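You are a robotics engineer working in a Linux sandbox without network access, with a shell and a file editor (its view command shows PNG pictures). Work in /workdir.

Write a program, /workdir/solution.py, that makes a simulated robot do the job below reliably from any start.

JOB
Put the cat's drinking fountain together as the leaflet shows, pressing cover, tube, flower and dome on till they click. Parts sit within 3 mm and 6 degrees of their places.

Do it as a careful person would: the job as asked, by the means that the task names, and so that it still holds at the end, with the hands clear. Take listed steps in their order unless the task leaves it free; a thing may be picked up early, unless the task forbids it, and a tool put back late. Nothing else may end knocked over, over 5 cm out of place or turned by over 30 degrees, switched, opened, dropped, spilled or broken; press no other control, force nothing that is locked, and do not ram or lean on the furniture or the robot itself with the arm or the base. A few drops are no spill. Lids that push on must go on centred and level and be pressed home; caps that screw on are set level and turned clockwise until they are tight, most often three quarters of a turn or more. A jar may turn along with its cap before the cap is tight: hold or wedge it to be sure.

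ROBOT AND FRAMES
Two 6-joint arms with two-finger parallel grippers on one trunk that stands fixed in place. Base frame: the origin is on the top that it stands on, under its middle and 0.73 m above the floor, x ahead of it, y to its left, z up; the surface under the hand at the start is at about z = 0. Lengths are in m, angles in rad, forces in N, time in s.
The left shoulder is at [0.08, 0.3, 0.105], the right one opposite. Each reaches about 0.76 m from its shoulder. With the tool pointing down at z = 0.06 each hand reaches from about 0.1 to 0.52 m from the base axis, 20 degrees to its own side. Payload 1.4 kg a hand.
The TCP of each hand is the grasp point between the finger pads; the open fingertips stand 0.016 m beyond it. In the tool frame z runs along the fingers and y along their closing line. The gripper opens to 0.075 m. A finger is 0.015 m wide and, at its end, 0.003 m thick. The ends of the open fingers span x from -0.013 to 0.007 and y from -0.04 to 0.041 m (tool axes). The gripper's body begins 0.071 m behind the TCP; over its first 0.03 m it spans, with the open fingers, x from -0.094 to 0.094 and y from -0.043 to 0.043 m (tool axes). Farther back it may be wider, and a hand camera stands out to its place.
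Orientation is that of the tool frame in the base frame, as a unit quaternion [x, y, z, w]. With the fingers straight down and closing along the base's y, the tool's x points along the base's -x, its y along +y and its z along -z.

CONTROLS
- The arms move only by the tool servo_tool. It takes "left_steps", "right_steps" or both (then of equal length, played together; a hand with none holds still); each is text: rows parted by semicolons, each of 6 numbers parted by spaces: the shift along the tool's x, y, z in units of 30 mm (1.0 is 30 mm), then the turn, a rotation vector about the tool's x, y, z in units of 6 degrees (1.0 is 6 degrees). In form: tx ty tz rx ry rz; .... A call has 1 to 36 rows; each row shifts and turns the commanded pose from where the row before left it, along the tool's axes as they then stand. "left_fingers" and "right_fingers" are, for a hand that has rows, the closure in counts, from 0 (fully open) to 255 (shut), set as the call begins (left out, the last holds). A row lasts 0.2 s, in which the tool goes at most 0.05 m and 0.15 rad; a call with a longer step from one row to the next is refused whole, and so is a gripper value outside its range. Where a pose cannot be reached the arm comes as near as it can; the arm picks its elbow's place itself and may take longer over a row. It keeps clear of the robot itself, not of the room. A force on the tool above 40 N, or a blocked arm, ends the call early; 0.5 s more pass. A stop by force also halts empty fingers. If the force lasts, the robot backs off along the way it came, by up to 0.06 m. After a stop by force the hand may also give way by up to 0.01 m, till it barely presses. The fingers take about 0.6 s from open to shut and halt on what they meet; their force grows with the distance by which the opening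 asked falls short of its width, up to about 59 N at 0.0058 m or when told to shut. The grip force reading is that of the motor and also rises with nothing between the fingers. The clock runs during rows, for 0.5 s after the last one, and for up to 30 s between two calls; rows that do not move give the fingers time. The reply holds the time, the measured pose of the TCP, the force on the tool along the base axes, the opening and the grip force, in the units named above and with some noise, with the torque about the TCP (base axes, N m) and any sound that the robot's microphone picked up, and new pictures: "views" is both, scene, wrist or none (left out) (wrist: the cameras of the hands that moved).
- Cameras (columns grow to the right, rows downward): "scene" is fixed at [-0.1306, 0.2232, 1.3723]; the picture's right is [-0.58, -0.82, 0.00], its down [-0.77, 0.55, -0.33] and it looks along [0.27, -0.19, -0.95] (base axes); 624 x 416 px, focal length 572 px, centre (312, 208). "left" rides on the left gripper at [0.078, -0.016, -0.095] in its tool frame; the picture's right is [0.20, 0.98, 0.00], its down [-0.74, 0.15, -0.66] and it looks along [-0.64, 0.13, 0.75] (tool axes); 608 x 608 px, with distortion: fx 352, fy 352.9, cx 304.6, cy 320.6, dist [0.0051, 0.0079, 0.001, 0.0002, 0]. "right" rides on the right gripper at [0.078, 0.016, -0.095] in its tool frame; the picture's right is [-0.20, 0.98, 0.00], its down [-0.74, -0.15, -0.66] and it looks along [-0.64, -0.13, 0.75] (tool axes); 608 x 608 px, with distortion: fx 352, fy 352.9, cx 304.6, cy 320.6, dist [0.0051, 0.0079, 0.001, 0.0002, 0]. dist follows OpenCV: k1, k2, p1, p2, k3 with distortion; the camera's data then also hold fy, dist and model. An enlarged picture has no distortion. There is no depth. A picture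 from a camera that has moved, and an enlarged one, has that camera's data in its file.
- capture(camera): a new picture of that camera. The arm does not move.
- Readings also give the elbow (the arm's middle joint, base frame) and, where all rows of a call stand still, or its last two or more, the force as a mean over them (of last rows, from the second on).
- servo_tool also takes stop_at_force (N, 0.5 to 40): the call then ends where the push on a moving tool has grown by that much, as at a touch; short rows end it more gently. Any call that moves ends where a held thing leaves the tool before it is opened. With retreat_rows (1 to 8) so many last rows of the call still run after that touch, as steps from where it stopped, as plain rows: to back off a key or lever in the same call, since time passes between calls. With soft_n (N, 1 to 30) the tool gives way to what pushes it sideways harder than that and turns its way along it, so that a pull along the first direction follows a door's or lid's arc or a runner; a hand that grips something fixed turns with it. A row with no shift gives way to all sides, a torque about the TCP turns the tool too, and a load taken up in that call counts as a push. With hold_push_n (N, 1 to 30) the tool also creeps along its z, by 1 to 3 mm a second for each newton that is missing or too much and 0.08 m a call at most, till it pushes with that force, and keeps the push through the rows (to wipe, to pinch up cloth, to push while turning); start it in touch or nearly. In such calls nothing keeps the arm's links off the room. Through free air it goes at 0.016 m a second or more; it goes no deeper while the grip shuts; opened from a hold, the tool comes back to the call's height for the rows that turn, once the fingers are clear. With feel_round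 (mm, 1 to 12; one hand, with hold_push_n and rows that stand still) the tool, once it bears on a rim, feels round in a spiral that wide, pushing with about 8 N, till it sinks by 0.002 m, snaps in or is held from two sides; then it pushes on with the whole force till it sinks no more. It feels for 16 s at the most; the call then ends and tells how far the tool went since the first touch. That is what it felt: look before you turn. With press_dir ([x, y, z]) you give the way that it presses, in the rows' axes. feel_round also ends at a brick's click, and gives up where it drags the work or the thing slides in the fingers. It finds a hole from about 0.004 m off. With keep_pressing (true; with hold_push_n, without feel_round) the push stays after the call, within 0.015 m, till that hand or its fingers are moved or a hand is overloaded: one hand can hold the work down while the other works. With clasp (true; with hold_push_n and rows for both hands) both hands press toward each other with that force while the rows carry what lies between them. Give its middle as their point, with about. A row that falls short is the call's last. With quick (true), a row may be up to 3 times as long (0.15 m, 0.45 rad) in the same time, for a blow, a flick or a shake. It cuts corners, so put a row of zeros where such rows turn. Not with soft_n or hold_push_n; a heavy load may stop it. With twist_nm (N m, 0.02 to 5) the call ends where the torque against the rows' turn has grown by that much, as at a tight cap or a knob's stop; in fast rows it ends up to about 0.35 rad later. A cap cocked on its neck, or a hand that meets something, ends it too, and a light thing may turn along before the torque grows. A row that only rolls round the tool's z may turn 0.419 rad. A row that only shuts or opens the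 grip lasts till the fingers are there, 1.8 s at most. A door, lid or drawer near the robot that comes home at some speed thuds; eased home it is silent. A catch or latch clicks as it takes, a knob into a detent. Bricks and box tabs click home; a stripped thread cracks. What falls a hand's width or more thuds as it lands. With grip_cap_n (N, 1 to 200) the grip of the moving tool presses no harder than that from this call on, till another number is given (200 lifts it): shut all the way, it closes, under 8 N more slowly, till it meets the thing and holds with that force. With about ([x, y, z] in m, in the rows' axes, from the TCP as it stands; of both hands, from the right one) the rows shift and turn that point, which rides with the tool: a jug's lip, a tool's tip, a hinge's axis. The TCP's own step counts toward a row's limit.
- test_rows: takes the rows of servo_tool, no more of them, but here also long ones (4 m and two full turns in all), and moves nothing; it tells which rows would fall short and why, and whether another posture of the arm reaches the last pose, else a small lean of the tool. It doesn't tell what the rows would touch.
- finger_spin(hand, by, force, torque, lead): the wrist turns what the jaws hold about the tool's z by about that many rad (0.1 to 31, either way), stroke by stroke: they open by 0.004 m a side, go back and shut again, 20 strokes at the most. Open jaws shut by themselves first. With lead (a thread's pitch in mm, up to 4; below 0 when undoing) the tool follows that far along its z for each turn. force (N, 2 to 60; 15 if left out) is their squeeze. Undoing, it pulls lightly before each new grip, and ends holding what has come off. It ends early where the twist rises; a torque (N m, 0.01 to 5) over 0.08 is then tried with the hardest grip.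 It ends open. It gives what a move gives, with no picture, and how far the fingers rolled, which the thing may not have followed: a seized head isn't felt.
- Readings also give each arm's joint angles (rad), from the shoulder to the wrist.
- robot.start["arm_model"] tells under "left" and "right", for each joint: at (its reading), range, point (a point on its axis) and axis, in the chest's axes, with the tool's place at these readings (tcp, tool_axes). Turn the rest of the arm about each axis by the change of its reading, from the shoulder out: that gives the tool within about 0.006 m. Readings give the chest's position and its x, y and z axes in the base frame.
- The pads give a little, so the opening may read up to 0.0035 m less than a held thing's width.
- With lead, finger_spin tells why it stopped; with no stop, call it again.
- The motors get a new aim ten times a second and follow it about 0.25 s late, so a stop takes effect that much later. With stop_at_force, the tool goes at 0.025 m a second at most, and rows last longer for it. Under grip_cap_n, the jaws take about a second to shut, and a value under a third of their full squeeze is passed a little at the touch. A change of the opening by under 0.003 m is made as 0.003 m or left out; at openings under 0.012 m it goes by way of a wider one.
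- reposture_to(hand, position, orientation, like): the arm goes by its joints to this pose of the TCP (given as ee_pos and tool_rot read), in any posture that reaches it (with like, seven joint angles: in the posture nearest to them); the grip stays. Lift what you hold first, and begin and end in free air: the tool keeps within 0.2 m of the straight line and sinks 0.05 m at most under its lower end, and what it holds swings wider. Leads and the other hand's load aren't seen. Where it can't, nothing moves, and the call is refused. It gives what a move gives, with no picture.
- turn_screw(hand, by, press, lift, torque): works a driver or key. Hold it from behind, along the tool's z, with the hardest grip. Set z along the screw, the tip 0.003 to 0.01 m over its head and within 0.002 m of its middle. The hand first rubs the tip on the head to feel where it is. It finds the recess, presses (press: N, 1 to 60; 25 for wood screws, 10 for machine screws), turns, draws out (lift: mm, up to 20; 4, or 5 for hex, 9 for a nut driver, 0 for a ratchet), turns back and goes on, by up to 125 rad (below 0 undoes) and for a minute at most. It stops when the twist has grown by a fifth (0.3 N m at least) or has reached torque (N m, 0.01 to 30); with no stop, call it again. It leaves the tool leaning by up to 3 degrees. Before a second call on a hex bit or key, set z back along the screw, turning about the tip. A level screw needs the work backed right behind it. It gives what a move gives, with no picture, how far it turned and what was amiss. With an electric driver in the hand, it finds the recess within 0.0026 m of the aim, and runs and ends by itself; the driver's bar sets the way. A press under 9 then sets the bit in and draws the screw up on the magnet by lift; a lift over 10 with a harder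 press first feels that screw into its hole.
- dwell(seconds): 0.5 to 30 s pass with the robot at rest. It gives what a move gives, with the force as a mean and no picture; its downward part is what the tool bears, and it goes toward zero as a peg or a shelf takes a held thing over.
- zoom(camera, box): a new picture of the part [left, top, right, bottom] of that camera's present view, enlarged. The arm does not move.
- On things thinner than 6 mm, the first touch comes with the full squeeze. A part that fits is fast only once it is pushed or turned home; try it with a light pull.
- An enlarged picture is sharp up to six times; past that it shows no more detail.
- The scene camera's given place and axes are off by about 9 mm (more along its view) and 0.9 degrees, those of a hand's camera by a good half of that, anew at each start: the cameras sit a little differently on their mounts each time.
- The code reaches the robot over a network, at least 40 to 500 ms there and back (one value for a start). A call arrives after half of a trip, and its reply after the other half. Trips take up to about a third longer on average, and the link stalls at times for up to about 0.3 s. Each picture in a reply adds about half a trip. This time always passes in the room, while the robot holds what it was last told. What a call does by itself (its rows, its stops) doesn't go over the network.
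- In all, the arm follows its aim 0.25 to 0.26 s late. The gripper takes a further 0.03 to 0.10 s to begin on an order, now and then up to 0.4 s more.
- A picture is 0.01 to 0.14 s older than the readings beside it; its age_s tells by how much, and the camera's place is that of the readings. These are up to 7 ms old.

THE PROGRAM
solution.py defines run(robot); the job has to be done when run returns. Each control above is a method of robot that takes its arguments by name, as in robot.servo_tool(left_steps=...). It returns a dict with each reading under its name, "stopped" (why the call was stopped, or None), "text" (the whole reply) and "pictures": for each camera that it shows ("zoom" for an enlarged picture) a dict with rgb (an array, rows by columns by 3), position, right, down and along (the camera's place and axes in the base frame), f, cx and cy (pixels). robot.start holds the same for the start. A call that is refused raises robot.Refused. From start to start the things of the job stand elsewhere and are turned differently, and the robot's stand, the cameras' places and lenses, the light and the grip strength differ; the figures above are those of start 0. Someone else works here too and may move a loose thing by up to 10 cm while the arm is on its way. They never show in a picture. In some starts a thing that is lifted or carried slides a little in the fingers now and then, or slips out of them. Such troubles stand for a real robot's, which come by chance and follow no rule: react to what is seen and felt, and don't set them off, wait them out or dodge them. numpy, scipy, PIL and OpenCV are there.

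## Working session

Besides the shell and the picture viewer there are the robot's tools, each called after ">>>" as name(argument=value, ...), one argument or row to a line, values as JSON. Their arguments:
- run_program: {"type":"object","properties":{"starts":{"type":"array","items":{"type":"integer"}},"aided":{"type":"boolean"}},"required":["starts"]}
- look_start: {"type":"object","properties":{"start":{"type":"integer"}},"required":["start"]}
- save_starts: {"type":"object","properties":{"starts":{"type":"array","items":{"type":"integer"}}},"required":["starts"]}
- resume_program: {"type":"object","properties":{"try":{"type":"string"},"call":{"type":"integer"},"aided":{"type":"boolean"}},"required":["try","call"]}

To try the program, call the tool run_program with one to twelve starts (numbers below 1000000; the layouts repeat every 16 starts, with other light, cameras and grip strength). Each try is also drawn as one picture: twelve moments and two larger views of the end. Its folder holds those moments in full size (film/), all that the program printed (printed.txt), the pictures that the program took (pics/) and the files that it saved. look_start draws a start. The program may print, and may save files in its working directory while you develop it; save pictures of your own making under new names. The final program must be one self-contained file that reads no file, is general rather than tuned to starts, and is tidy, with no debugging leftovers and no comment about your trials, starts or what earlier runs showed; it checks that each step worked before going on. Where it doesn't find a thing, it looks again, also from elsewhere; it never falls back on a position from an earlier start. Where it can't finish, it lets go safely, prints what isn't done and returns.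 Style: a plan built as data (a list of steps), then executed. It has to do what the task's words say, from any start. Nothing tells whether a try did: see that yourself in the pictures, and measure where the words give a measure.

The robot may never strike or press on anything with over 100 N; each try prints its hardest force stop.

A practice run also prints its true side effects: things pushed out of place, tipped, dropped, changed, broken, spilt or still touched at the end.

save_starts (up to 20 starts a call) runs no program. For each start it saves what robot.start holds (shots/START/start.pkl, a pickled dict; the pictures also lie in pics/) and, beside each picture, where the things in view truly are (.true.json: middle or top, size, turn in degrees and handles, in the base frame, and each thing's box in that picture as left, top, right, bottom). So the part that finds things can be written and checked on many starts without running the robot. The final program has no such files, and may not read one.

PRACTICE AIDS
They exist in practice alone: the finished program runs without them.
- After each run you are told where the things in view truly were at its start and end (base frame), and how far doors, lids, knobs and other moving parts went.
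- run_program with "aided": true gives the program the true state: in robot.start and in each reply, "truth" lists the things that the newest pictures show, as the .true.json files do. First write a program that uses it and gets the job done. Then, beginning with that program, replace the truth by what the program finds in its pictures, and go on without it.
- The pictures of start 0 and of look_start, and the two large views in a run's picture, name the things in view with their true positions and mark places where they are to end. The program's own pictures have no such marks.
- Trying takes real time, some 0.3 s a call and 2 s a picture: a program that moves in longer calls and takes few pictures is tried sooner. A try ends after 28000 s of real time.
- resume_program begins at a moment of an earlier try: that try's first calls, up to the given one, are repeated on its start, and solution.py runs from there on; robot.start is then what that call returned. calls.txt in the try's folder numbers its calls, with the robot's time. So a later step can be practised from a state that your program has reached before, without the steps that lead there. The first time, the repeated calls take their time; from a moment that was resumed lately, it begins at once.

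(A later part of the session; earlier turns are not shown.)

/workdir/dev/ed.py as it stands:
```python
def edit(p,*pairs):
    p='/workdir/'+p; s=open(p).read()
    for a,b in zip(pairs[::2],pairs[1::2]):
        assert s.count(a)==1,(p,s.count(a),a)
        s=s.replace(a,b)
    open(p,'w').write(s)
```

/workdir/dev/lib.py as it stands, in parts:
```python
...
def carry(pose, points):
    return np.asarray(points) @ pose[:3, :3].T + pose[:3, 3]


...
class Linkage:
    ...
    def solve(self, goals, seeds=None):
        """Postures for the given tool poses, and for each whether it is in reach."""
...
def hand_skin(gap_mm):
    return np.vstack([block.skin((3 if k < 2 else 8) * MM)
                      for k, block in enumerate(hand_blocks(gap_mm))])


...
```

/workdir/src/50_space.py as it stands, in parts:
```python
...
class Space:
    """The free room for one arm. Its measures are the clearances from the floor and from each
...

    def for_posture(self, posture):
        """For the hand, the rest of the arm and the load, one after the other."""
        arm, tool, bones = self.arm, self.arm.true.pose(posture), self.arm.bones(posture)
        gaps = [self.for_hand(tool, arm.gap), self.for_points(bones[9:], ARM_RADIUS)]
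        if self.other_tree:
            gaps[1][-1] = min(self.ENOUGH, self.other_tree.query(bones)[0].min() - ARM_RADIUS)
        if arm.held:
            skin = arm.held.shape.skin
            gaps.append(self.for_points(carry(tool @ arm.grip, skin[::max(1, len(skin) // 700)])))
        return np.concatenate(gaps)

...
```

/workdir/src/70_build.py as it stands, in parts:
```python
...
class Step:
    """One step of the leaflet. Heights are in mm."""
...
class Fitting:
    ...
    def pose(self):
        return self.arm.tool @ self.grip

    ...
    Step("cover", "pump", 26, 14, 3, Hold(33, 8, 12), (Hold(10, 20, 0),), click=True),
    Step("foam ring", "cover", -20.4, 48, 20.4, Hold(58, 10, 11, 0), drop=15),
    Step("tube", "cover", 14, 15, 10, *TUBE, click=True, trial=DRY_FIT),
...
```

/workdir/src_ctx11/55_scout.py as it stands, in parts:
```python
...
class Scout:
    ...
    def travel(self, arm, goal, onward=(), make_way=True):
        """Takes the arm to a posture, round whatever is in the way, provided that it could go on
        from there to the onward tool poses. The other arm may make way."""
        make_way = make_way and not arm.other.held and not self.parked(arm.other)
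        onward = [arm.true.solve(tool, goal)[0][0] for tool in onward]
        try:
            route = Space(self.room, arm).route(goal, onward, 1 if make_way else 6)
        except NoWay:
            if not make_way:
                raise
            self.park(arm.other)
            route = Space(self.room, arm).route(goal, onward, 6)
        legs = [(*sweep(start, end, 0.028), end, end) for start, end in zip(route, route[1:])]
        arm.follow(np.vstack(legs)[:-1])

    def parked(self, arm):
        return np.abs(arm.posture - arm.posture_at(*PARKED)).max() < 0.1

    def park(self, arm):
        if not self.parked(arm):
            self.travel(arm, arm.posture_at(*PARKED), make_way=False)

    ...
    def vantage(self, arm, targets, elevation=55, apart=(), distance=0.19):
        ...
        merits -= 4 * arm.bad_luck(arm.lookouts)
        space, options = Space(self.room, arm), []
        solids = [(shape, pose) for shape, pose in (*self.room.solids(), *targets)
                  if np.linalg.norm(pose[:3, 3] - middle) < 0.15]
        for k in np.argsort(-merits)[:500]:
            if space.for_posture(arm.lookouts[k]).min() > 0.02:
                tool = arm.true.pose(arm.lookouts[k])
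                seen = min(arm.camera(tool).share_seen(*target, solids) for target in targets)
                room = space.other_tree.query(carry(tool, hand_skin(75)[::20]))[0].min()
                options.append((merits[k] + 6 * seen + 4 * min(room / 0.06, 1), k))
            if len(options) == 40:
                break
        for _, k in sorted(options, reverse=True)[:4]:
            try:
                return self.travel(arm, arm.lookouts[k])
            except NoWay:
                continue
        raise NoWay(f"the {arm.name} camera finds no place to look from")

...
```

```bash
cd /workdir/dev; python ent.py '042*' 'foam ring' | cut -c1-150; for r in 144 149; do awk '/STEP cover/{f=1} f; /STEP foam/{exit}' ../runs/042_start$r/notes.txt | grep -v " test \| compare \| measure \| miss " | cut -c1-140 | head -50; done
```

```text
    foam ring: the right arm's move ended early (None)
144 foam ring 353 entered [-1.4 -1.2 16.8 -0.2  0.3 -0. ] [-3.7, -3.3, -0.5] | true [-1. -1. 17.] tilt 5 seat tilt 0
144 foam ring 363 entered [ 0.1  1.2 17.1 -0.2  0.  -0.1] [-2.0, -1.4, 1.1] | true [ 0.  1. 18.] tilt 3 seat tilt 0
144 foam ring 383 entered [-0.2 -0.7 20.   0.1  0.1  0.1] [-0.6, -1.1, 1.3] | true [-1. -1. 21.] tilt 0 seat tilt 0
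144 foam ring 406 entered [-1.3 -0.9 15.3 -0.4  0.6  0.2] [-2.2, -2.2, 0.0] | true [ 0. -1. 17.] tilt 4 seat tilt 0
144 foam ring 409 set [-0.   0.  17.4  1.5 -0.3  0. ] [-2.2, -2.2, 0.0] | true [-1. -1. 17.] tilt 4 seat tilt 0
146 foam ring 265 entered [-0.8 -0.8 13.9 -0.8  0.8 -0.1] [-3.1, -3.6, -1.4] | true [ 0. -1. 13.] tilt 6 seat tilt 0
146 foam ring 279 entered [ 0.9 -0.3 13.7 -0.4  0.8 -0.2] [-4.7, -3.7, -1.3] | true [ 1.  0. 13.] tilt 6 seat tilt 0
146 foam ring 303 entered [-1.3 -2.1 15.1 -0.4  0.6 -0. ] [-3.8, -2.1, 0.1] | true [-2. -1. 14.] tilt 11 seat tilt 0
    foam ring: the right arm cannot reach where it should go
146 foam ring 347 entered [ 0.3 -0.3 12.6 -0.5  1.  -0. ] [-4.1, -3.1, -0.9] | true [ 1.  0. 11.] tilt 1 seat tilt 0
146 foam ring 350 set [ 0.2  0.1 12.2 -0.5  0.8  0. ] [-4.1, -3.1, -0.9] | true [ 0.  0. 11.] tilt 1 seat tilt 0
147 foam ring 273 entered [ 0.2  0.6 15.3 -0.5  0.4 -0.1] [-1.5, -1.6, -0.6] | true [ 0.  0. 15.] tilt 3 seat tilt 0
147 foam ring 277 set [ 0.3  0.3 15.2 -0.9  0.9 -0. ] [-1.5, -1.6, -0.6] | true [ 0.  0. 15.] tilt 3 seat tilt 0
149 foam ring 246 entered [-1.   0.1 18.3  0.   0.2  0. ] [-1.7, -1.3, 0.5] | true [-1.  0. 18.] tilt 2 seat tilt 0
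149 foam ring 256 entered [-0.5  0.4 18.4  0.4 -0.7 -0.1] [-2.3, -2.6, -0.9] | true [-1.  0. 18.] tilt 1 seat tilt 0
149 foam ring 270 entered [-0.4 -0.5 18.4 -0.2  0.1 -0.1] [-2.2, -1.1, 0.2] | true [ 0.  0. 18.] tilt 1 seat tilt 0
149 foam ring 278 entered [ 1.3  0.2 17.2  0.4  0.1 -0. ] [-4.6, -4.4, -2.0] | true [ 1.  0. 17.] tilt 7 seat tilt 0
149 foam ring 292 entered [-1.   0.7 17.6 -0.4  0.3  0. ] [-4.4, -3.4, -0.9] | true [-1.  1. 18.] tilt 2 seat tilt 0
149 foam ring 313 entered [ 0.1 -0.4 18.  -0.2  0.4 -0.1] [-2.2, -2.8, 0.0] | true [ 0.  0. 18.] tilt 1 seat tilt 0
149 foam ring 322 entered [ 1.1  1.2 17.8  0.1 -0.  -0. ] [-6.1, -4.1, -0.7] | true [ 1.  1. 18.] tilt 3 seat tilt 0
149 foam ring 332 entered [-1.5 -1.3 17.7 -0.9  0.7 -0. ] [-2.2, -1.3, 0.2] | true [-1. -1. 17.] tilt 5 seat tilt 0
    foam ring: the foam ring does not go onto its seat
149 foam ring 364 entered [-0.1 -0.2 17.9 -0.1  0.2  0. ] [-4.6, -3.5, -0.8] | true [ 0.  0. 19.] tilt 2 seat tilt 0
149 foam ring 374 entered [-0.3 -0.2 18.   0.5  0.6 -0. ] [-0.8, -1.6, 0.8] | true [ 0.  0. 18.] tilt 2 seat tilt 0
149 foam ring 399 entered [-1.  -0.  14.5 -0.8  0.4  0. ] [-3.5, -3.9, 0.0] | true [-1.  0. 15.] tilt 2 seat tilt 0
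149 foam ring 402 set [ 0.1  0.  15.3  1.6 -2.  -0. ] [-3.5, -3.9, 0.0] | true [-1.  0. 14.] tilt 2 seat tilt 0
151 foam ring 277 entered [-0.7 -0.8 18.5 -0.3  0.2 -0. ] [-2.2, -1.4, 0.2] | true [-1.  0. 18.] tilt 2 seat tilt 0
151 foam ring 286 entered [-0.6  0.7 18.1  0.1 -0.7  0.1] [-2.6, -1.9, 0.2] | true [ 0.  0. 18.] tilt 1 seat tilt 0
151 foam ring 303 entered [-0.4  0.3 16.5 -0.4  0.2  0.1] [-5.5, -3.9, 0.2] | true [ 0.  0. 16.] tilt 1 seat tilt 0
151 foam ring 306 set [-0.5 -0.2 15.7 -0.6  0.1 -0. ] [-5.5, -3.9, 0.2] | true [ 0.  0. 15.] tilt 1 seat tilt 0
152 foam ring 251 entered [-0.4 -1.  13.  -0.6  0.7 -0.1] [-5.8, -3.9, -2.0] | true [ 0.  0. 12.] tilt 5 seat tilt 0
152 foam ring 269 entered [ 0.8  0.1 16.4 -0.3  0.4 -0.1] [-1.8, -2.0, 0.3] | true [ 1.  1. 16.] tilt 1 seat tilt 0
152 foam ring 273 set [ 0.5  0.4 16.3 -0.5  0.5  0. ] [-1.8, -2.0, 0.3] | true [ 1.  1. 16.] tilt 1 seat tilt 0
153 foam ring 238 entered [-0.4 -0.7 16.  -0.4  0.5 -0.2] [-3.2, -0.9, -0.8] | true [-1.  0. 15.] tilt 0 seat tilt 0
153 foam ring 241 set [-0.5 -0.5 16.1 -0.5  0.2  0. ] [-3.2, -0.9, -0.8] | true [-1.  0. 15.] tilt 1 seat tilt 0
154 foam ring 279 entered [-0.8 -0.7 16.1 -0.5  0.3 -0.1] [-4.0, -3.9, -1.0] | true [-1.  0. 16.] tilt 4 seat tilt 0
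154 foam ring 299 entered [-0.1 -0.  16.3 -0.1  0.2 -0.1] [0.4, 0.6, 1.7] | true [-1.  0. 16.] tilt 6 seat tilt 0
154 foam ring 318 entered [-2.3 -2.  14.5 -0.8  1.  -0.1] [-4.2, -4.8, -1.9] | true [-1. -1. 14.] tilt 12 seat tilt 0
    foam ring: the right arm cannot reach where it should go
154 foam ring 347 entered [-0.8 -0.2 17.6 -0.1  0.4 -0. ] [-3.5, -3.9, -0.2] | true [-1.  0. 18.] tilt 1 seat tilt 0
154 foam ring 351 set [-1.2  0.  17.9  0.4  0.   0. ] [-3.5, -3.9, -0.2] | true [-1.  0. 18.] tilt 1 seat tilt 0
156 foam ring 301 entered [-1.9  1.1 15.5  0.5  0.4 -0. ] [-2.4, 1.3, 0.5] | true [-1.  0. 17.] tilt 4 seat tilt 0
156 foam ring 305 set [-0.8  0.5 17.5 -2.4 -3.2  0. ] [-2.4, 1.3, 0.5] | true [-1.  0. 16.] tilt 4 seat tilt 0
157 foam ring 286 entered [-0.3 -1.7 17.7 -0.4  0.5  0. ] [-3.4, -3.0, -1.0] | true [-1. -1. 17.] tilt 2 seat tilt 0
157 foam ring 291 set [-1.   0.  16.   0.   0.1 -0. ] [-2.6, -1.7, -0.1] | true [-1.  0. 15.] tilt 3 seat tilt 0
#233 t385 STEP cover True real 1758 cpu 107 rss 375
   truth [([0.376, -0.015, 0.055], 0)]
CHECKPOINT cover call 233
#239 t395 inspect foam ring sup 0.90 n293 err[-1.7  0.7  3.1] tilt 12.3/13 pic 41
#257 t425 cut ["right hand out of reach, approached as far as the arm can: row 2 (row 2: the arm would meet the robot's body; short by 0.008
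#258 t425 take foam ring sup 0.91 n338 err[-0.1  0.   1.9] tilt 12.8/13 pic 42 [ 1.7 -0.7 -1.1 -0.4 -0.5 -0.1]
#259 t426 cut ["right hand out of reach, approached as far as the arm can: row 1 (row 1: the arm would meet the robot's body; short by 0.008
foam ring: the right arm's move ended early (None)
#265 t439 inspect cover sup 0.73 n374 err[ 1.5 -1.7  0.4] tilt 0.5/0 pic 43
#265 t439 fountain [ 1.4 -4.2 -0. ]
#272 t457 inspect foam ring sup 0.87 n273 err[ 0.8 -1.1  1.6] tilt 12.7/13 pic 44
#285 t481 take foam ring sup 0.92 n338 err[-2.1 -1.   2.3] tilt 12.2/13 pic 45 [-2.9 -0.   0.7 -0.6  0.5 -0.1]
#290 t488 reached [ 1.  -0.2  0.8  0.1 -0.4 -0.1]
#292 t491 soft 0.0561 0.0544
#294 t494 soft 0.0573 0.0574
#296 t497 soft 0.0564 0.0566
#296 t497 gap 0.0566
#298 t498 grip foam ring sup 0.87 n335 err[-2.2 -0.8  2.5] tilt 12.6/13 pic 46 [-0.9  0.2 -0.8 -0.5 -0.3  0.5]
#301 t502 grip foam ring sup 0.88 n334 err[-0.5 -1.1  0.6] tilt 2.1/3 pic 47 [-0.1  0.3 -0.1  0.3 -0.1 -0.3]
#312 t519 inspect foam ring sup 0.82 n294 err[-1.6 -0.4  0.6] tilt 0.3/0 pic 48
#317 t527 take foam ring sup 0.87 n285 err[-0.5 -0.   0.5] tilt 0.2/0 pic 49 [ 1.1  0.4 -0.1  0.3 -0.2  0. ]
#322 t534 reached [ 0.6  0.6  2.2  0.2 -0.3  0.2]
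#324 t537 soft 0.0561 0.0546
#326 t544 soft 0.0572 0.0576
#328 t547 soft 0.0561 0.0546
#330 t555 soft 0.0572 0.0578
#332 t558 soft 0.056 0.0558
#332 t558 gap 0.0558
#334 t559 grip foam ring sup 0.84 n278 err[0.1 0.2 1.1] tilt 0.2/0 pic 50 [-1.1 -0.4 -1.2  0.1 -0.2  0.8]
#337 t566 grip foam ring sup 0.84 n279 err[-0.5  1.7  0.1] tilt 0.6/1 pic 51 [ 0.3  0.5  0.1 -0.1  0.1 -0.4]
#353 t592 entered [-1.4 -1.2 16.8 -0.2  0.3 -0. ] [-3.7, -3.3, -0.5]
#354 t592 grip foam ring sup 0.84 n235 err[-0.   0.4  0.1] tilt 4.9/5 pic 58 [-1.5 -0.2 -0.4  0.5 -5.2  1.5]
#363 t604 entered [ 0.1  1.2 17.1 -0.2  0.  -0.1] [-2.0, -1.4, 1.1]
#364 t604 grip foam ring sup 0.72 n232 err[ 0.6  0.3 -1.1] tilt 2.5/3 pic 63 [-0.4 -0.2 -0.2  1.5  1.8 -0.4]
#383 t630 entered [-0.2 -0.7 20.   0.1  0.1  0.1] [-0.6, -1.1, 1.3]
#384 t630 grip foam ring sup 0.76 n232 err[ 0.4  1.1 -1.1] tilt 0.3/0 pic 74 [-0.3 -0.3 -0.5  1.7  1.9  0.4]
#406 t667 entered [-1.3 -0.9 15.3 -0.4  0.6  0.2] [-2.2, -2.2, 0.0]
#407 t667 grip foam ring sup 0.79 n237 err[ 0.5  0.4 -0.8] tilt 3.7/4 pic 83 [-1.4 -0.2 -1.6 -0.2 -1.9 -0.5]
#409 t667 set [-0.   0.  17.4  1.5 -0.3  0. ] [-2.2, -2.2, 0.0]
#413 t672 check [ 0.4  0.4  0.1  0.2 -0.3  0. ]
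#413 t672 STEP foam ring True real 2806 cpu 146 rss 375
#211 t416 STEP cover True real 1757 cpu 118 rss 369
   truth [([0.375, -0.015, 0.055], 0)]
CHECKPOINT cover call 211
#217 t429 inspect foam ring sup 0.93 n289 err[-2.2 -1.2  1.8] tilt 0.7/0 pic 41
#222 t440 take foam ring sup 0.93 n296 err[-0.5 -0.9  1.7] tilt 0.2/0 pic 42 [ 1.7  0.3 -0.1  0.5  0.  -0. ]
#227 t452 reached [ 0.2 -0.8 -0.  -0.1 -0.   0.1]
#229 t455 soft 0.0561 0.056
#229 t455 gap 0.056
#231 t457 grip foam ring sup 0.87 n280 err[-0.  -0.2  2.4] tilt 0.2/0 pic 43 [-0.5  0.1  0.2  0.3  0.   0.9]
#234 t464 grip foam ring sup 0.90 n285 err[-0.2 -1.9  1. ] tilt 1.0/1 pic 44 [ 0.3 -0.2 -0.3  0.   0.  -0.5]
#246 t490 entered [-1.   0.1 18.3  0.   0.2  0. ] [-1.7, -1.3, 0.5]
#247 t490 grip foam ring sup 0.90 n241 err[-0.6 -0.6  0.2] tilt 1.6/2 pic 49 [-0.1  0.1  0.4  0.5 -1.7  0.4]
#250 t490 grip foam ring sup 0.90 n241 err[-0.6 -0.7  0.1] tilt 1.7/2 pic 52 [-0.   0.   0.5  0.6 -1.9  0.3]
#256 t505 entered [-0.5  0.4 18.4  0.4 -0.7 -0.1] [-2.3, -2.6, -0.9]
#257 t505 grip foam ring sup 0.91 n237 err[-0.5 -0.2  0.5] tilt 0.9/1 pic 55 [-0.2  0.3  0.4  0.8 -1.3  0.2]
#260 t505 grip foam ring sup 0.90 n237 err[-0.5 -0.3  0.4] tilt 0.8/1 pic 58 [-0.1  0.3  0.4  0.9 -1.2  0.4]
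#270 t527 entered [-0.4 -0.5 18.4 -0.2  0.1 -0.1] [-2.2, -1.1, 0.2]
#271 t527 grip foam ring sup 0.91 n246 err[-1.  -0.6  0.3] tilt 0.9/1 pic 63 [-0.6 -0.2  0.1  1.  -2.7  0.4]
#278 t539 entered [ 1.3  0.2 17.2  0.4  0.1 -0. ] [-4.6, -4.4, -2.0]
#279 t539 grip foam ring sup 0.87 n217 err[-1.  -0.1 -0.2] tilt 7.6/7 pic 68 [ 1.1  0.3 -0.3 -0.1  4.9  1.1]
#292 t564 entered [-1.   0.7 17.6 -0.4  0.3  0. ] [-4.4, -3.4, -0.9]
#293 t564 grip foam ring sup 0.83 n228 err[ 0.  -0.5 -0.1] tilt 2.4/2 pic 75 [-0.6 -0.6 -0.1  1.9 -1.2 -0.2]
#313 t601 entered [ 0.1 -0.4 18.  -0.2  0.4 -0.1] [-2.2, -2.8, 0.0]
#314 t601 grip foam ring sup 0.77 n227 err[ 0.3 -0.3 -0.3] tilt 1.0/1 pic 86 [-1.1 -0.4  0.4  2.2 -2.1 -0.3]
#322 t616 entered [ 1.1  1.2 17.8  0.1 -0.  -0. ] [-6.1, -4.1, -0.7]
#323 t616 grip foam ring sup 0.77 n216 err[-0.   0.  -0.4] tilt 2.7/3 pic 91 [-0.5 -0.3  0.3  2.8  1.  -0.8]
#332 t633 entered [-1.5 -1.3 17.7 -0.9  0.7 -0. ] [-2.2, -1.3, 0.2]
#333 t633 grip foam ring sup 0.79 n237 err[ 0.4  0.6 -0.4] tilt 5.4/5 pic 96 [-2.2 -0.6  1.3  3.1 -6.   0.1]
#336 t633 grip foam ring sup 0.79 n238 err[ 0.6  0.7 -0.5] tilt 5.5/5 pic 99 [-0.2 -0.1  0.2  0.1 -0.1  0.5]
foam ring: the foam ring does not go onto its seat
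#344 t651 grip foam ring sup 0.85 n286 err[ 0.7 -0.8  0.3] tilt 5.4/5 pic 102 [ 0.4 -0.2 -0.4  0.   0.3  0.5]
#350 t666 inspect cover sup 0.65 n146 err[-0.1 -1.4  3.2] tilt 0.3/0 pic 103
#350 t666 fountain [ 1.1 -1.6  0. ]
#353 t669 grip foam ring sup 0.83 n284 err[-0.2 -0.1 -0.6] tilt 1.2/1 pic 104 [-0.1  0.2 -0.2 -0.1 -0.1  0.1]
#364 t689 entered [-0.1 -0.2 17.9 -0.1  0.2  0. ] [-4.6, -3.5, -0.8]
#365 t689 grip foam ring sup 0.89 n242 err[-0.7 -0.7 -0.4] tilt 2.1/2 pic 109 [ 0.1  0.2 -1.5 -1.9 -1.1 -0. ]
#368 t689 grip foam ring sup 0.88 n243 err[-0.6 -0.6 -0.5] tilt 2.1/2 pic 112 [-0.   0.2 -1.3 -1.9 -1.1 -0. ]
#374 t705 entered [-0.3 -0.2 18.   0.5  0.6 -0. ] [-0.8, -1.6, 0.8]
#375 t705 grip foam ring sup 0.89 n236 err[-1.3 -0.6  0.6] tilt 1.6/2 pic 115 [ 0.3  0.3 -1.6 -2.1 -1.3  0.5]
#399 t752 entered [-1.  -0.  14.5 -0.8  0.4  0. ] [-3.5, -3.9, 0.0]
#400 t752 grip foam ring sup 0.91 n242 err[-0.2 -0.8 -0.6] tilt 2.4/2 pic 126 [-1.   0.2 -2.  -2.  -4.7  0.3]
#402 t752 set [ 0.1  0.  15.3  1.6 -2.  -0. ] [-3.5, -3.9, 0.0]
#405 t759 check [ 0.5  0.5  0.2  0.1 -0.1  0. ]
#405 t759 STEP foam ring True real 3173 cpu 158 rss 369
```

```bash
cd /workdir; cat > /tmp/e3.py <<'E'
import sys; sys.path.insert(0,'dev')
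from ed import edit
edit('src/70_build.py','Step("foam ring", "cover", -20.4, 48, 20.4,','Step("foam ring", "cover", -20.4, 48, 21,')
edit('src/50_space.py','''    def for_posture(self, posture):
''','''    def from_other_arm(self, tool):
        return self.other_tree.query(carry(tool, hand_skin(75)[::20]))[0].min()

    def for_posture(self, posture):
''')
edit('src/55_scout.py','''        make_way = make_way and not arm.other.held and not self.parked(arm.other)
        onward = [arm.true.solve(tool, goal)[0][0] for tool in onward]
        try:
            route = Space(self.room, arm).route(goal, onward, 1 if make_way else 6)
        except NoWay:
            if not make_way:
                raise
            self.park(arm.other)
            route = Space(self.room, arm).route(goal, onward, 6)
''','''        space, route = Space(self.room, arm), None
        postures = [arm.true.solve(tool, goal)[0][0] for tool in onward]
        if make_way and not arm.other.held and not self.parked(arm.other):
            if min(map(space.from_other_arm, [arm.true.pose(goal), *onward])) > 0.04:
                with suppress(NoWay):
                    route = space.route(goal, postures, 1)
            if route is None:
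                with suppress(NoWay):
                    self.park(arm.other)
                space = Space(self.room, arm)
        if route is None:
            route = space.route(goal, postures, 6)
''',
'''                room = space.other_tree.query(carry(tool, hand_skin(75)[::20]))[0].min()
                options.append((merits[k] + 6 * seen + 4 * min(room / 0.06, 1), k))
''','''                options.append((merits[k] + 6 * seen + 4 * min(space.from_other_arm(tool) / 0.06, 1), k))
''')
E
python /tmp/e3.py; cat src/15_parts.py src/40_find.py
```

```text
def spun(polygon, count, first=0.0):
    """Copies of a flat polygon, turned evenly about the origin."""
    return [np.array(polygon) @ turn(Z * (first + 2 * np.pi * k / count))[:2, :2].T
            for k in range(count)]


def bar(start, end, width):
    return [(start, -width / 2), (end, -width / 2), (end, width / 2), (start, width / 2)]


def arc(radius, least_x, count):
    return polar(radius, np.linspace(-1, 1, count) * np.arccos(least_x / radius))


PETAL = [(11, -4.9), (22, -10.45), (31, -9.4), (37, -4), (37, 4), (31, 9.4), (22, 10.45), (11, 4.9)]
FILTER_OFFSET = 37.0        # from the fountain's axis to the middle of a filter
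SLOTS = [slot for k, slot in enumerate(spun(bar(30, 64.5, 2.5), 18, -60 * DEG)) if k % 9 < 7]
HALF_RING = np.vstack([arc(70.5, 3.7, 25), arc(21.8, 3.7, 13)[::-1]]) - [FILTER_OFFSET, 0]

BOARD_TOP = 9 * MM

SHAPES = {
    "board": Shape(slabs=[(bar(-165, 165, 740), 0, 9)], fold=2),
    "holder": Shape([(5.3, 0), (13, 0), (13, 8), (6.3, 8), (5.3, 7)], faint=(0, 4)),
    "peg": Shape([(0, 0), (4.3, 0), (4.3, 12.5), (3.5, 14), (0, 14)], faint=(2,)),
    "basin": Shape([(0, 0), (89, 0), (90, 2), (90, 76), (85.8, 76), (85, 61.7), (78.7, 61.7),
                    (78, 13), (74.5, 9), (26.2, 8.5), (26.2, 14.5), (22.2, 14.5), (22.2, 8.5), (0, 8.5)],
                   faint=(2, 7, 8)),
    "pump": Shape([(0, 0), (21, 1.4), (21, 26), (12.5, 26), (12.5, 29), (10.2, 29), (10.2, 26),
                   (7.1, 26), (5.55, 24.5), (5.55, 11), (0, 11)], faint=(7, 9)),
    "impeller": Shape([(0, 0), (4.3, 0), (5.15, 0.6), (5.15, 14.1), (9, 14.1), (9, 15.65),
                       (3, 15.65), (3, 24.25), (0, 24.25)], faint=(3, 6),
                      slabs=[(vane, 15.65, 23.6) for vane in spun(bar(3, 8.95, 1.25), 6)], fold=6),
    "cover": Shape([(0, 0), (16.5, 0), (16.5, 13), (15.5, 14), (5, 14), (5, 22.5), (4, 24),
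                    (2.9, 24), (0, 24)], faint=(5,)),
    "foam ring": Shape([(23, 0), (29, 0), (29, 19), (21.6, 19), (21.6, 1.4)], faint=(0,)),
    "tube": Shape([(5.5, 0), (8.1, 0), (8.1, 58), (5.5, 58)], either_end=True),
    "dish": Shape([(9.4, 0), (74, 0), (74, 12), (83.5, 12), (83.5, 14), (73, 14), (72, 3.5),
                   (19, 3.5), (19, 25), (9.4, 25)],
                  slabs=[(wall, 3.5, 12) for wall in spun(bar(19, 72, 3), 2, 90 * DEG)],
                  marks=[np.c_[slot, np.full(4, 3.5)] for slot in SLOTS], fold=2),
    "filter": Shape(slabs=[(HALF_RING, 0, 8.6), (bar(6.1, 9.9, 24), 8.6, 20)], fold=1),
    "plate": Shape([(9.25, 7), (82, 7), (82, 0), (84, 0), (84, 7), (90, 7), (90, 10), (17, 10),
                    (17, 24), (9.25, 24)]),
    "flower": Shape([(8.3, 0), (12, 0), (12, 26), (4.95, 26), (4.95, 8), (8.3, 8)], faint=(4, 5),
                    slabs=[(petal, 8.5, 10.5) for petal in spun(PETAL, 6)], fold=6),
    "dome": Shape([(0, 0), (16, 0), (16, 8.2), (14.5, 12), (12.2, 14.5), (7.8, 16.5), (4.4, 17.6),
                   (0, 18)], faint=(3, 4, 5, 6)),
}


# ---------------------------------------------------------------- finding things

class TopView:
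    """The pictures merged into one map of logarithmic colour at a given height."""
    CELL = 2 * MM
    LOW, HIGH = np.array([-0.06, -0.5]), np.array([0.64, 0.5])

    def __init__(self, views, level):
        self.level = level
        xs, ys = (np.arange(low, high, self.CELL) for low, high in zip(self.LOW, self.HIGH))
        points = np.stack(np.meshgrid(xs, ys, [level], indexing="ij"), -1).reshape(-1, 3)
        total, weight = np.zeros((len(points), 3)), np.zeros(len(points))
        self.best = np.zeros(len(points), int)
        best_weight = np.zeros(len(points))
        for index, view in enumerate(views):
            pixels = view.project(points)
            near = np.flatnonzero(view.contains(pixels))
            rays = view.eye - points[near]
            quality = (rays[:, 2] / np.sum(rays ** 2, 1) ** 1.25) ** 5 * sample(view.free, pixels[near])
            near, quality = near[quality > 0], quality[quality > 0]
            colour = np.log(sample(cv2.blur(view.rgb, (2, 2)), pixels[near]) + 6.0)
            shared = weight[near] > 0.05 * quality
            if shared.sum() > 200:
                known = total[near[shared]] / weight[near[shared], None]
                good = np.minimum(quality, weight[near])[shared]
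                colour += np.median((known - colour[shared])[good > np.median(good)], 0)
            total[near] += colour * quality[:, None]
            weight[near] += quality
            self.best[near[quality > best_weight[near]]] = index
            best_weight[near] = np.maximum(best_weight[near], quality)
        self.seen = (weight > 0).reshape(len(xs), len(ys))
        self.colour = (total / np.maximum(weight, 1e-30)[:, None]).reshape(len(xs), len(ys), 3)

    def oddness(self, radius):
        """How much each cell stands out, leaving aside shadows and lines along the table."""
        length, odd = int(2.5 * radius / self.CELL) * 2 + 1, []
        for size in (length, 1, 1), (1, length, 1):
            apart = self.colour - median_filter(self.colour, size)
            shade = np.minimum(apart.mean(2, keepdims=True), 0)
            odd.append(np.linalg.norm(apart - 0.6 * shade, axis=2))
        return np.minimum(np.minimum(*odd), 0.5)

    def candidates(self, kind, taken, count):
        """The most likely places of a thing, away from the cells marked as taken: for each
        its score and, for every way that the thing can lie, its best pose there."""
        def total(image, mask):
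            return cv2.filter2D(image, -1, mask, borderType=cv2.BORDER_CONSTANT)

        seen = self.seen * (1 - cv2.dilate(taken, np.ones((7, 7))))
        tint = LOOKS[kind].tint
        feature = (self.colour @ tint if tint else self.oddness(SHAPES[kind].radius)).astype(np.float32) * seen
        scores, (leans, poses, masks) = [], footprints(kind)
        for pair in masks:
            cover = [total(seen, mask) + 1e-3 for mask in pair]
            means = [total(feature, mask) / share for mask, share in zip(pair, cover)]
            spread = sum(total(feature ** 2, mask) / share - mean ** 2
                         for mask, share, mean in zip(pair, cover, means))
            score = (means[0] - means[1]) / (np.sqrt(np.maximum(spread, 0) + 0.03) if tint else 0.12)
            scores.append(score * np.minimum(1, cover[0] ** 2 * 1.4) * np.minimum(1, cover[1] * 1.6))
        scores = np.array(scores)
        score = scores.max(0)
        peaks = np.argwhere((score == cv2.dilate(score, np.ones((9, 9)))) & (score > 0.25))
        found = []
        for i, j in peaks[np.argsort(-score[tuple(peaks.T)])[:count]]:
            place = [*(self.LOW + np.array([i, j]) * self.CELL), 0]
            best = [np.argmax(scores[:, i, j] + 99 * (leans == lean)) for lean in LOOKS[kind].leans]
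            found.append((score[i, j], [shifted(poses[k], place) for k in best]))
        return found

    def covered(self, clouds, large):
        """The cells of the map that lie under the clouds of points or off the table."""
        cells = np.zeros(self.seen.shape, np.float32)
        places = np.round((np.vstack(clouds)[:, :2] - self.LOW) / self.CELL).astype(int)
        cells[tuple(np.clip(places, 0, np.array(cells.shape) - 1).T)] = 1
        cells[:25], cells[:, :30], cells[:, -12:] = 1, 1, 1
        cells[-(20 if large else 65):] = 1
        return cv2.morphologyEx(cells, cv2.MORPH_CLOSE, np.ones((5, 5)))


@dataclass
class Looks:
    tint: tuple             # the mix of logarithmic red, green and blue in which it stands out
    leans: tuple = (0,)     # the angles from upright at which it can rest, the likeliest first
    support: float = 0.45   # the share of its edges that close pictures are sure to show


BRIGHT, DARK = (0, 0, 1), (0, -1, 0)
LOOKS = {
    "board": Looks((-1, 0, 1)),
    "basin": Looks((-2.5, 5, -2.5)),
    "plate": Looks(BRIGHT, support=0.62),
    "dish": Looks(BRIGHT),
    "filter": Looks((0, -1.5, 0)),
    "foam ring": Looks((-0.6, -0.6, 1.2), (0, 90), 0.7),
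    "pump": Looks(DARK, (0, 90, 180), 0.48),
    "dome": Looks((0, 1, -1), (0, 180), 0.58),
    "flower": Looks((), (0, 180), 0.55),
    "tube": Looks(BRIGHT, (90, 0), 0.66),
    "cover": Looks((), (0, 90, 180), 0.6),
    "impeller": Looks((), (0, 180, 80), 0.55),
}


@lru_cache(None)
def footprints(kind):
    """For each way that a thing can lie: its lean, its pose, and masks of its inside and of
    its surroundings."""
    shape, leans, poses, masks = SHAPES[kind], [], [], []
    for lean in LOOKS[kind].leans:
        fold = shape.fold if lean in (0, 180) else 1
        spins = np.arange(0, 360 / fold, 15) if fold and kind not in ("board", "dish") else [0]
        for spin in spins:
            pose = frame(rotation=turn(spin * DEG * Z) @ turn(lean * DEG * Y) @ turn(30 * DEG * Z * (0 < lean < 180)))
            skin = carry(pose, shape.skin)
            pose[:3, 3] = -(skin.min(0) + skin.max(0)) / 2 * [1, 1, 0] - skin.min(0) * Z
            cells = np.round(carry(pose, shape.skin)[:, :2] / TopView.CELL).astype(int)
            half = np.abs(cells).max(0) + 8
            mask = np.zeros(2 * half + 1, np.uint8)
            mask[tuple((cells + half).T)] = 1
            mask = cv2.morphologyEx(mask, cv2.MORPH_CLOSE, np.ones((3, 3)))
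            apart = cv2.distanceTransform(1 - mask, cv2.DIST_L2, 3)
            inner, outer = cv2.erode(mask, np.ones((2, 2))), (apart > 1.5) & (apart < 6)
            leans.append(lean)
            poses.append(pose)
            masks.append([(part / part.sum()).astype(np.float32) for part in (inner, outer)])
    return np.array(leans), poses, masks


def best_views(views, shape, pose, count, others=()):
    """The views that show most of a thing, and from close by."""
    points = carry(pose, shape.corners[::3])
    merits = [np.mean(~view.hidden(points, others)) ** 3 * view.f / np.linalg.norm(view.eye - pose[:3, 3])
              for view in views]
    return [views[k] for k in np.argsort(merits)[::-1][:count] if merits[k] > 0.25 * max(merits) > 0]


def spin_doubt(shape):
    return 0.0 if shape.fold == 0 else 8 * DEG


def fix_spin(view, shape, pose, others=()):
    """The pose turned about its own axis so that its edges suit the picture best."""
    if shape.fold < 2:
        return pose
    poses = [pose @ frame(rotation=turn(spin * DEG * Z)) for spin in np.arange(0, 360 / shape.fold, 2)]
    edges = [view.visible_edges(shape, option, others) for option in poses]
    return poses[int(np.argmax([np.sum(np.exp(-edge_terms(view, *seen, option)[1] ** 2 / 8))
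                                if len(seen[0]) else 0 for seen, option in zip(edges, poses)]))]


def calibrate(arms, sightings):
    """Fits the errors of both arms to what they saw of things that stand level.

    sightings: for each thing its shape, the height that it stands at, and (view, fit) pairs."""
    spreads = np.r_[np.array([0.5, 0.8, 1.4, 3.5, 1.7, 2, 0.3, 1.1]) * DEG,
                    [1.2 * MM] * 3, [1.2 * MM] * 3, [0.2 * DEG] * 3]
    views = list({view for _, _, pairs in sightings for view, _ in pairs})
    starts = [levelled(pairs[0][1].pose, level) for _, level, pairs in sightings]
    terms = []
    for index, (shape, _, pairs) in enumerate(sightings):
        for view, fit in pairs:
            doubt = fit.doubt + doubt_of(0.7 * MM, 0.2 * DEG, 0.2 * DEG if shape.fold else 10)
            terms.append((index, view, inverse(view.pose) @ fit.pose,
                          root(np.linalg.inv(doubt))))

    def unpack(values):
        errors = dict(zip(arms, values[:34].reshape(2, -1) * spreads))
        return ({arm: arm.told.bent(errors[arm]) for arm in arms},
                {arm: nudged(arm.finger_mount, errors[arm][11:]) for arm in arms})

    def misfit(values):
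        linkages, mounts = unpack(values)
        cameras = {view: view.arm.corrected(view.posture, view.reading, linkages[view.arm])
                   @ mounts[view.arm] @ view.mount for view in views}
        steps = values[34:].reshape(-1, 4) * [30 * MM, 30 * MM, 0.7 * MM, 10 * DEG]
        poses = [nudged(start, np.r_[step[:3], 0, 0, step[3]]) for start, step in zip(starts, steps)]
        return np.concatenate([values] + [weight @ between(cameras[view] @ seen, poses[index])
                                          for index, view, seen, weight in terms])

    result = least_squares(misfit, np.zeros(34 + 4 * len(sightings)), loss="soft_l1", f_scale=2,
                           max_nfev=12)
    for arm, linkage, mount in zip(arms, *(part.values() for part in unpack(result.x))):
        arm.true, arm.mount_error = linkage, mount
```

```bash
cd /workdir; cat src/20_view.py src/25_fit.py; python -m pyflakes --version; python -m pycodestyle --version
```

```text
# ---------------------------------------------------------------- pictures and model fitting

class Camera:
    """A pinhole camera at a pose, with the bodies that stand in its way."""

    def __init__(self, picture):
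        self.f = float(picture["f"])
        self.centre = np.array([picture["cx"], picture["cy"]]) - 0.5
        self.size = np.array(np.shape(picture["rgb"])[1::-1])
        self.pose, self.blockers = np.eye(4), []

    @property
    def eye(self):
        return self.pose[:3, 3]

    def project(self, points):
        local = (points - self.eye) @ self.pose[:3, :3]
        return self.centre + self.f * local[..., :2] / np.maximum(local[..., 2:], 0.01)

    def rays(self, pixels):
        flat = (np.asarray(pixels) - self.centre) / self.f
        return np.concatenate([flat, np.ones_like(flat[..., :1])], -1) @ self.pose[:3, :3].T

    def contains(self, pixels, margin=4):
        return np.all((pixels > margin) & (pixels < self.size - 1 - margin), -1)

    def hidden(self, points, others=()):
        hidden = ~self.contains(self.project(points))
        for shape, pose in [*others, *self.blockers]:
            back = inverse(pose)
            hidden[~hidden] = shape.hides(carry(back, points[~hidden]), carry(back, self.eye))
        return hidden

    def visible_edges(self, shape, pose, others=()):
        """The edge points and tangents of a shape, in its own frame, that are in plain view."""
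        points, tangents = shape.edges(carry(inverse(pose), self.eye))
        seen = ~self.hidden(carry(pose, points), [(shape, pose), *others])
        return points[seen], tangents[seen]

    def share_seen(self, shape, pose, others):
        """How much of what a shape turns toward the camera is not hidden by anything else."""
        points = shape.edges(carry(inverse(pose), self.eye))[0]
        points = points[::len(points) // 90 + 1]
        points = carry(pose, points[~shape.hides(points, carry(inverse(pose), self.eye))])
        return np.mean(~self.hidden(points, [other for other in others if other[0] is not shape]))

    def edge_normals(self, points, tangents):
        along = self.project(points + tangents * 1e-4) - self.project(points)
        return unit(along[..., ::-1] * [-1, 1])


class View(Camera):
    """One picture, and the edges that it shows."""
    BINS = 8

    def __init__(self, picture):
        super().__init__(picture)
        self.rgb = np.asarray(picture["rgb"], np.uint8)
        if "dist" in picture:
            lens, ideal = np.eye(3), np.diag([self.f, self.f, 1.0])
            lens[0, 0], lens[1, 1] = self.f, picture.get("fy", self.f)
            lens[:2, 2] = ideal[:2, 2] = self.centre
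            maps = cv2.initUndistortRectifyMap(lens, np.asarray(picture["dist"], float), None,
                                               ideal, tuple(map(int, self.size)), cv2.CV_32FC1)
            self.rgb = cv2.remap(self.rgb, *maps, cv2.INTER_CUBIC, borderMode=cv2.BORDER_REPLICATE)
        self._find_edges(0.8 if "dist" in picture else 1.2)

    def _find_edges(self, blur):
        image = cv2.GaussianBlur(self.rgb.astype(np.float32), (0, 0), blur)
        grey = image.mean(2)
        layers = np.dstack([grey, 0.5 * (image[..., 0] - image[..., 2])])
        gx, gy = (cv2.Scharr(layers, cv2.CV_32F, *d, scale=1 / 32) for d in ((1, 0), (0, 1)))
        xx, yy, xy = (gx * gx).sum(2), (gy * gy).sum(2), (gx * gy).sum(2)
        strength = np.sqrt(xx + yy)
        heading = 0.5 * np.arctan2(2 * xy, xx - yy)
        relative = strength / np.sqrt(cv2.GaussianBlur(grey, (0, 0), 3) + 10)
        level = 100 * relative / (np.percentile(relative[grey < 250], 30) + 0.002)
        level = np.minimum(level, 30000)
        found = cv2.Canny((level * np.cos(heading)).astype(np.int16),
                          (level * np.sin(heading)).astype(np.int16), 330, 600, L2gradient=True)
        found[:3], found[-3:], found[:, :3], found[:, -3:] = 0, 0, 0, 0
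        rows, columns = np.nonzero(found)
        self.headings = heading[rows, columns]
        normals = polar(1, self.headings)
        pixels = np.c_[columns, rows].astype(np.float32)
        before, low, middle, high, after = (sample(strength, pixels + k * normals)
                                            for k in (-2.7 * blur, -1, 0, 1, 2.7 * blur))
        peak = np.clip(0.5 * (high - low) / np.maximum(2 * middle - low - high, 1e-6), -0.7, 0.7)
        crisp = np.minimum(before, after) < 0.42 * middle
        self.edge_points = (pixels + peak[:, None] * normals)[crisp]
        self.headings = self.headings[crisp]
        self.contrasts = relative[rows, columns][crisp]
        faintness = np.maximum(-np.log2(self.contrasts), 0) * blur
        self.edge_tree = cKDTree(np.c_[self.edge_points, polar(3, 2 * self.headings), faintness])

    @cached_property
    def gaps(self):
        """For each direction, every pixel's distance (in quarters) to the next edge that runs so."""
        gaps = np.empty((self.BINS, *self.size[::-1]), np.uint8)
        for k in range(self.BINS):
            alike = np.cos(2 * (self.headings - k * np.pi / self.BINS)) > np.cos(48 * DEG)
            alike &= self.contrasts > 0.25
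            empty = np.ones(self.size[::-1], np.uint8)
            columns, rows = np.round(self.edge_points[alike]).astype(int).T
            empty[rows, columns] = 0
            gaps[k] = 4 * np.minimum(cv2.distanceTransform(empty, cv2.DIST_L2, 3), 63) + 0.5
        return gaps

    @cached_property
    def free(self):
        """For each pixel: 0 where the hand hides the room, rising to 1 well inside the rest."""
        columns, rows = (np.arange(0, size, 8) + 3.5 for size in self.size)
        pixels = np.stack(np.meshgrid(columns, rows), -1).reshape(-1, 2)
        seen = ~self.hidden(self.eye + 0.3 * self.rays(pixels)).reshape(len(rows), len(columns))
        inside = cv2.distanceTransform(seen.astype(np.uint8), cv2.DIST_L2, 3)
        return cv2.resize(np.clip(inside / 4 - 0.3, 0, 1), tuple(map(int, self.size))) ** 3

    def match(self, points, tangents):
        """For edge points in the room: the offset (px) to the nearest like edge in the picture,
        the distance to it, and how the offset changes as the point moves."""
        pixels, normals = self.project(points), self.edge_normals(points, tangents)
        headings = np.arctan2(normals[:, 1], normals[:, 0])
        _, nearest = self.edge_tree.query(np.c_[pixels, polar(3, 2 * headings), 0 * headings])
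        apart = self.edge_points[nearest] - pixels
        offsets = np.sum(apart * normals, 1)
        aside = np.abs(apart[:, 0] * normals[:, 1] - apart[:, 1] * normals[:, 0])
        distance = np.hypot(offsets, np.maximum(aside - 1.5, 0))
        distance = np.hypot(distance, np.maximum(1.8 - 6 * self.contrasts[nearest], 0))
        distance[np.cos(2 * (self.headings[nearest] - headings)) < 0.6] += 50
        depth = (points - self.eye) @ self.pose[:3, 2]
        slope = np.c_[self.f * normals, -np.sum((pixels - self.centre) * normals, 1)]
        return offsets, distance, slope / depth[:, None] @ self.pose[:3, :3].T


def sample(image, pixels):
    """Interpolated values of an image at the given (column, row) places."""
    count = len(pixels)
    padded = np.resize(np.asarray(pixels, np.float32), (count // 1000 + 1, 1000, 2))
    values = cv2.remap(image, padded, None, cv2.INTER_LINEAR, borderMode=cv2.BORDER_REPLICATE)
    return values.reshape(-1, *image.shape[2:])[:count]


@dataclass
class Fit:
    pose: np.ndarray
    support: float          # the share of the expected edges that the pictures show
    count: int              # how many edge points were expected in view
    doubt: np.ndarray       # covariance of the pose


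def doubt_of(shift, tilt, spin=0.0, axes=np.eye(3), pivot=(0, 0, 0)):
    """The covariance of a pose: it may shift along the room's axes, and tilt and spin about
    its own, round a point of its own."""
    spreads = np.r_[np.broadcast_to(shift, 3), np.broadcast_to(tilt, 2), spin] + 2e-5
    effect = np.eye(6)
    effect[:3, 3:], effect[3:, 3:] = np.cross(axes @ pivot, axes.T).T, axes
    return effect @ np.diag(spreads ** 2) @ effect.T


def doubt_along(axes, shifts, turns, lever=(0, 0, 0)):
    """The covariance of a pose that may shift along the given axes, and turn about them round
    a point at the end of the lever."""
    effect = np.kron(np.eye(2), axes)
    effect[:3, 3:] = np.cross(lever, axes.T).T
    return effect @ np.diag(np.r_[shifts, turns] ** 2) @ effect.T


def root(matrix):
    """The symmetric square root of a covariance or of its inverse."""
    values, vectors = np.linalg.eigh(matrix)
    return vectors * np.sqrt(np.maximum(values, 0)) @ vectors.T


def grain(view, pose):
    """How many pixels a model's edge may be off: one, or more where the picture is very fine."""
    return max(1.0, 0.13 * MM * view.f / np.linalg.norm(pose[:3, 3] - view.eye))


def edge_terms(view, points, tangents, pose):
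    """Offsets and distances of model edges from the picture's, in grains; their slopes by the
    pose; and how much each point counts, which is less where its edge is seen end on."""
    placed, tangents = carry(pose, points), tangents @ pose[:3, :3].T
    offsets, distance, slope = (term / grain(view, pose) for term in view.match(placed, tangents))
    counts = 1 - np.sum(tangents * unit(placed - view.eye), 1) ** 2
    return offsets, distance, np.c_[slope, np.cross(placed - pose[:3, 3], slope)], counts


def refine(views, shape, pose, prior, doubt, others=(), reach=5.0):
    """Pulls the model's edges onto the nearest edges of the pictures."""
    belief = np.linalg.inv(doubt)
    for k, width in enumerate(np.r_[np.geomspace(reach, 1.5, 7), 1.5, 1.5]):
        if k % 4 == 0:
            edges = [view.visible_edges(shape, pose, others) for view in views]
            if sum(len(points) for points, _ in edges) < 12:
                return Fit(pose, 0.0, 0, doubt)
        terms = [edge_terms(view, *seen, pose) for view, seen in zip(views, edges) if len(seen[0])]
        offsets, distance, slope, counts = map(np.concatenate, zip(*terms))
        weights = counts * np.maximum(1 - (distance / width) ** 2, 0) ** 2
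        weights *= min(1, 60 / (weights.sum() + 1)) / (0.3 * width) ** 2
        knowledge = belief + slope.T @ (slope * weights[:, None])
        pull = slope.T @ (weights * offsets) + belief @ between(pose, prior)
        pose = nudged(pose, np.linalg.solve(knowledge, pull))
    support = np.sum(counts * np.exp(-0.5 * distance ** 2)) / (counts.sum() + 5)
    return Fit(pose, float(support), counts.sum(), np.linalg.inv(knowledge))


def search(view, shape, prior, doubt, others=(), keep=4, draws=1200):
    """Likely poses within the doubt round the prior, found by a swarm of trial poses."""
    random = np.random.default_rng(0)
    points, tangents = view.visible_edges(shape, prior, others)
    if len(points) < 12:
        return []
    _, _, slope, counts = edge_terms(view, points, tangents, prior)
    chosen = np.argsort(random.exponential(size=len(counts)) / (counts + 1e-6))[:130]
    points, tangents, slope = points[chosen], tangents[chosen], slope[chosen]
    sensitivity, belief = slope.T @ slope / len(points), np.linalg.inv(doubt)
    normals = view.edge_normals(carry(prior, points), tangents @ prior[:3, :3].T)
    bins = np.round(np.arctan2(normals[:, 1], normals[:, 0]) / np.pi * View.BINS).astype(int) % View.BINS
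    arms, pixel = points @ prior[:3, :3].T, grain(view, prior)
    steps = random.standard_normal((draws, 6)) @ root(doubt)
    widest = np.clip(np.sqrt(np.trace(sensitivity @ doubt)) / 3, 2.5, 14)
    for width in np.geomspace(widest, 1.8, 5):
        turns = Rotation.from_rotvec(steps[:, 3:]).as_matrix()
        pixels = view.project(arms @ turns.transpose(0, 2, 1) + (prior[:3, 3] + steps[:, :3])[:, None])
        columns, rows = np.moveaxis(np.clip(pixels + 0.5, 0, view.size - 1).astype(int), -1, 0)
        scores = np.mean(np.exp(-0.5 * (view.gaps[bins, rows, columns] / (4 * width * pixel)) ** 2), 1)
        scores -= 0.004 * np.sum(steps @ belief * steps, 1)
        best = steps[np.argsort(-scores)[:draws // 12]]
        jitter = root(np.linalg.inv(sensitivity / (0.4 * width) ** 2 + 4 * belief))
        steps = np.repeat(best, 12, 0)
        steps = np.vstack([best, steps + random.standard_normal(steps.shape) @ jitter])
    found = []
    for step in best:
        if all((step - other) @ sensitivity @ (step - other) > 2.5 ** 2 for other in found):
            found.append(step)
    return [nudged(prior, step) for step in found[:keep]]


def locate(views, shape, prior, doubt, others=(), keep=4):
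    """The best fit of a shape within the doubt round the prior; the first view leads."""
    starts = search(views[0], shape, prior, doubt, others, keep) or [prior]
    fits = [refine(views, shape, start, prior, doubt, others) for start in starts]
    belief = np.linalg.inv(doubt)

    def merit(fit):
        step = between(prior, fit.pose)
        return fit.support - 0.004 * step @ belief @ step
    return max(fits, key=merit)


def fuse(prior, doubt, fits):
    """The pose that agrees best with several independent fits."""
    weights = [np.linalg.inv(fit.doubt) for fit in fits]
    knowledge = np.linalg.inv(doubt) + sum(weights)
    pull = sum((weight @ between(prior, fit.pose) for weight, fit in zip(weights, fits)), np.zeros(6))
    return nudged(prior, np.linalg.solve(knowledge, pull)), np.linalg.inv(knowledge)
python3.13: No module named pyflakes
python3.13: No module named pycodestyle
```

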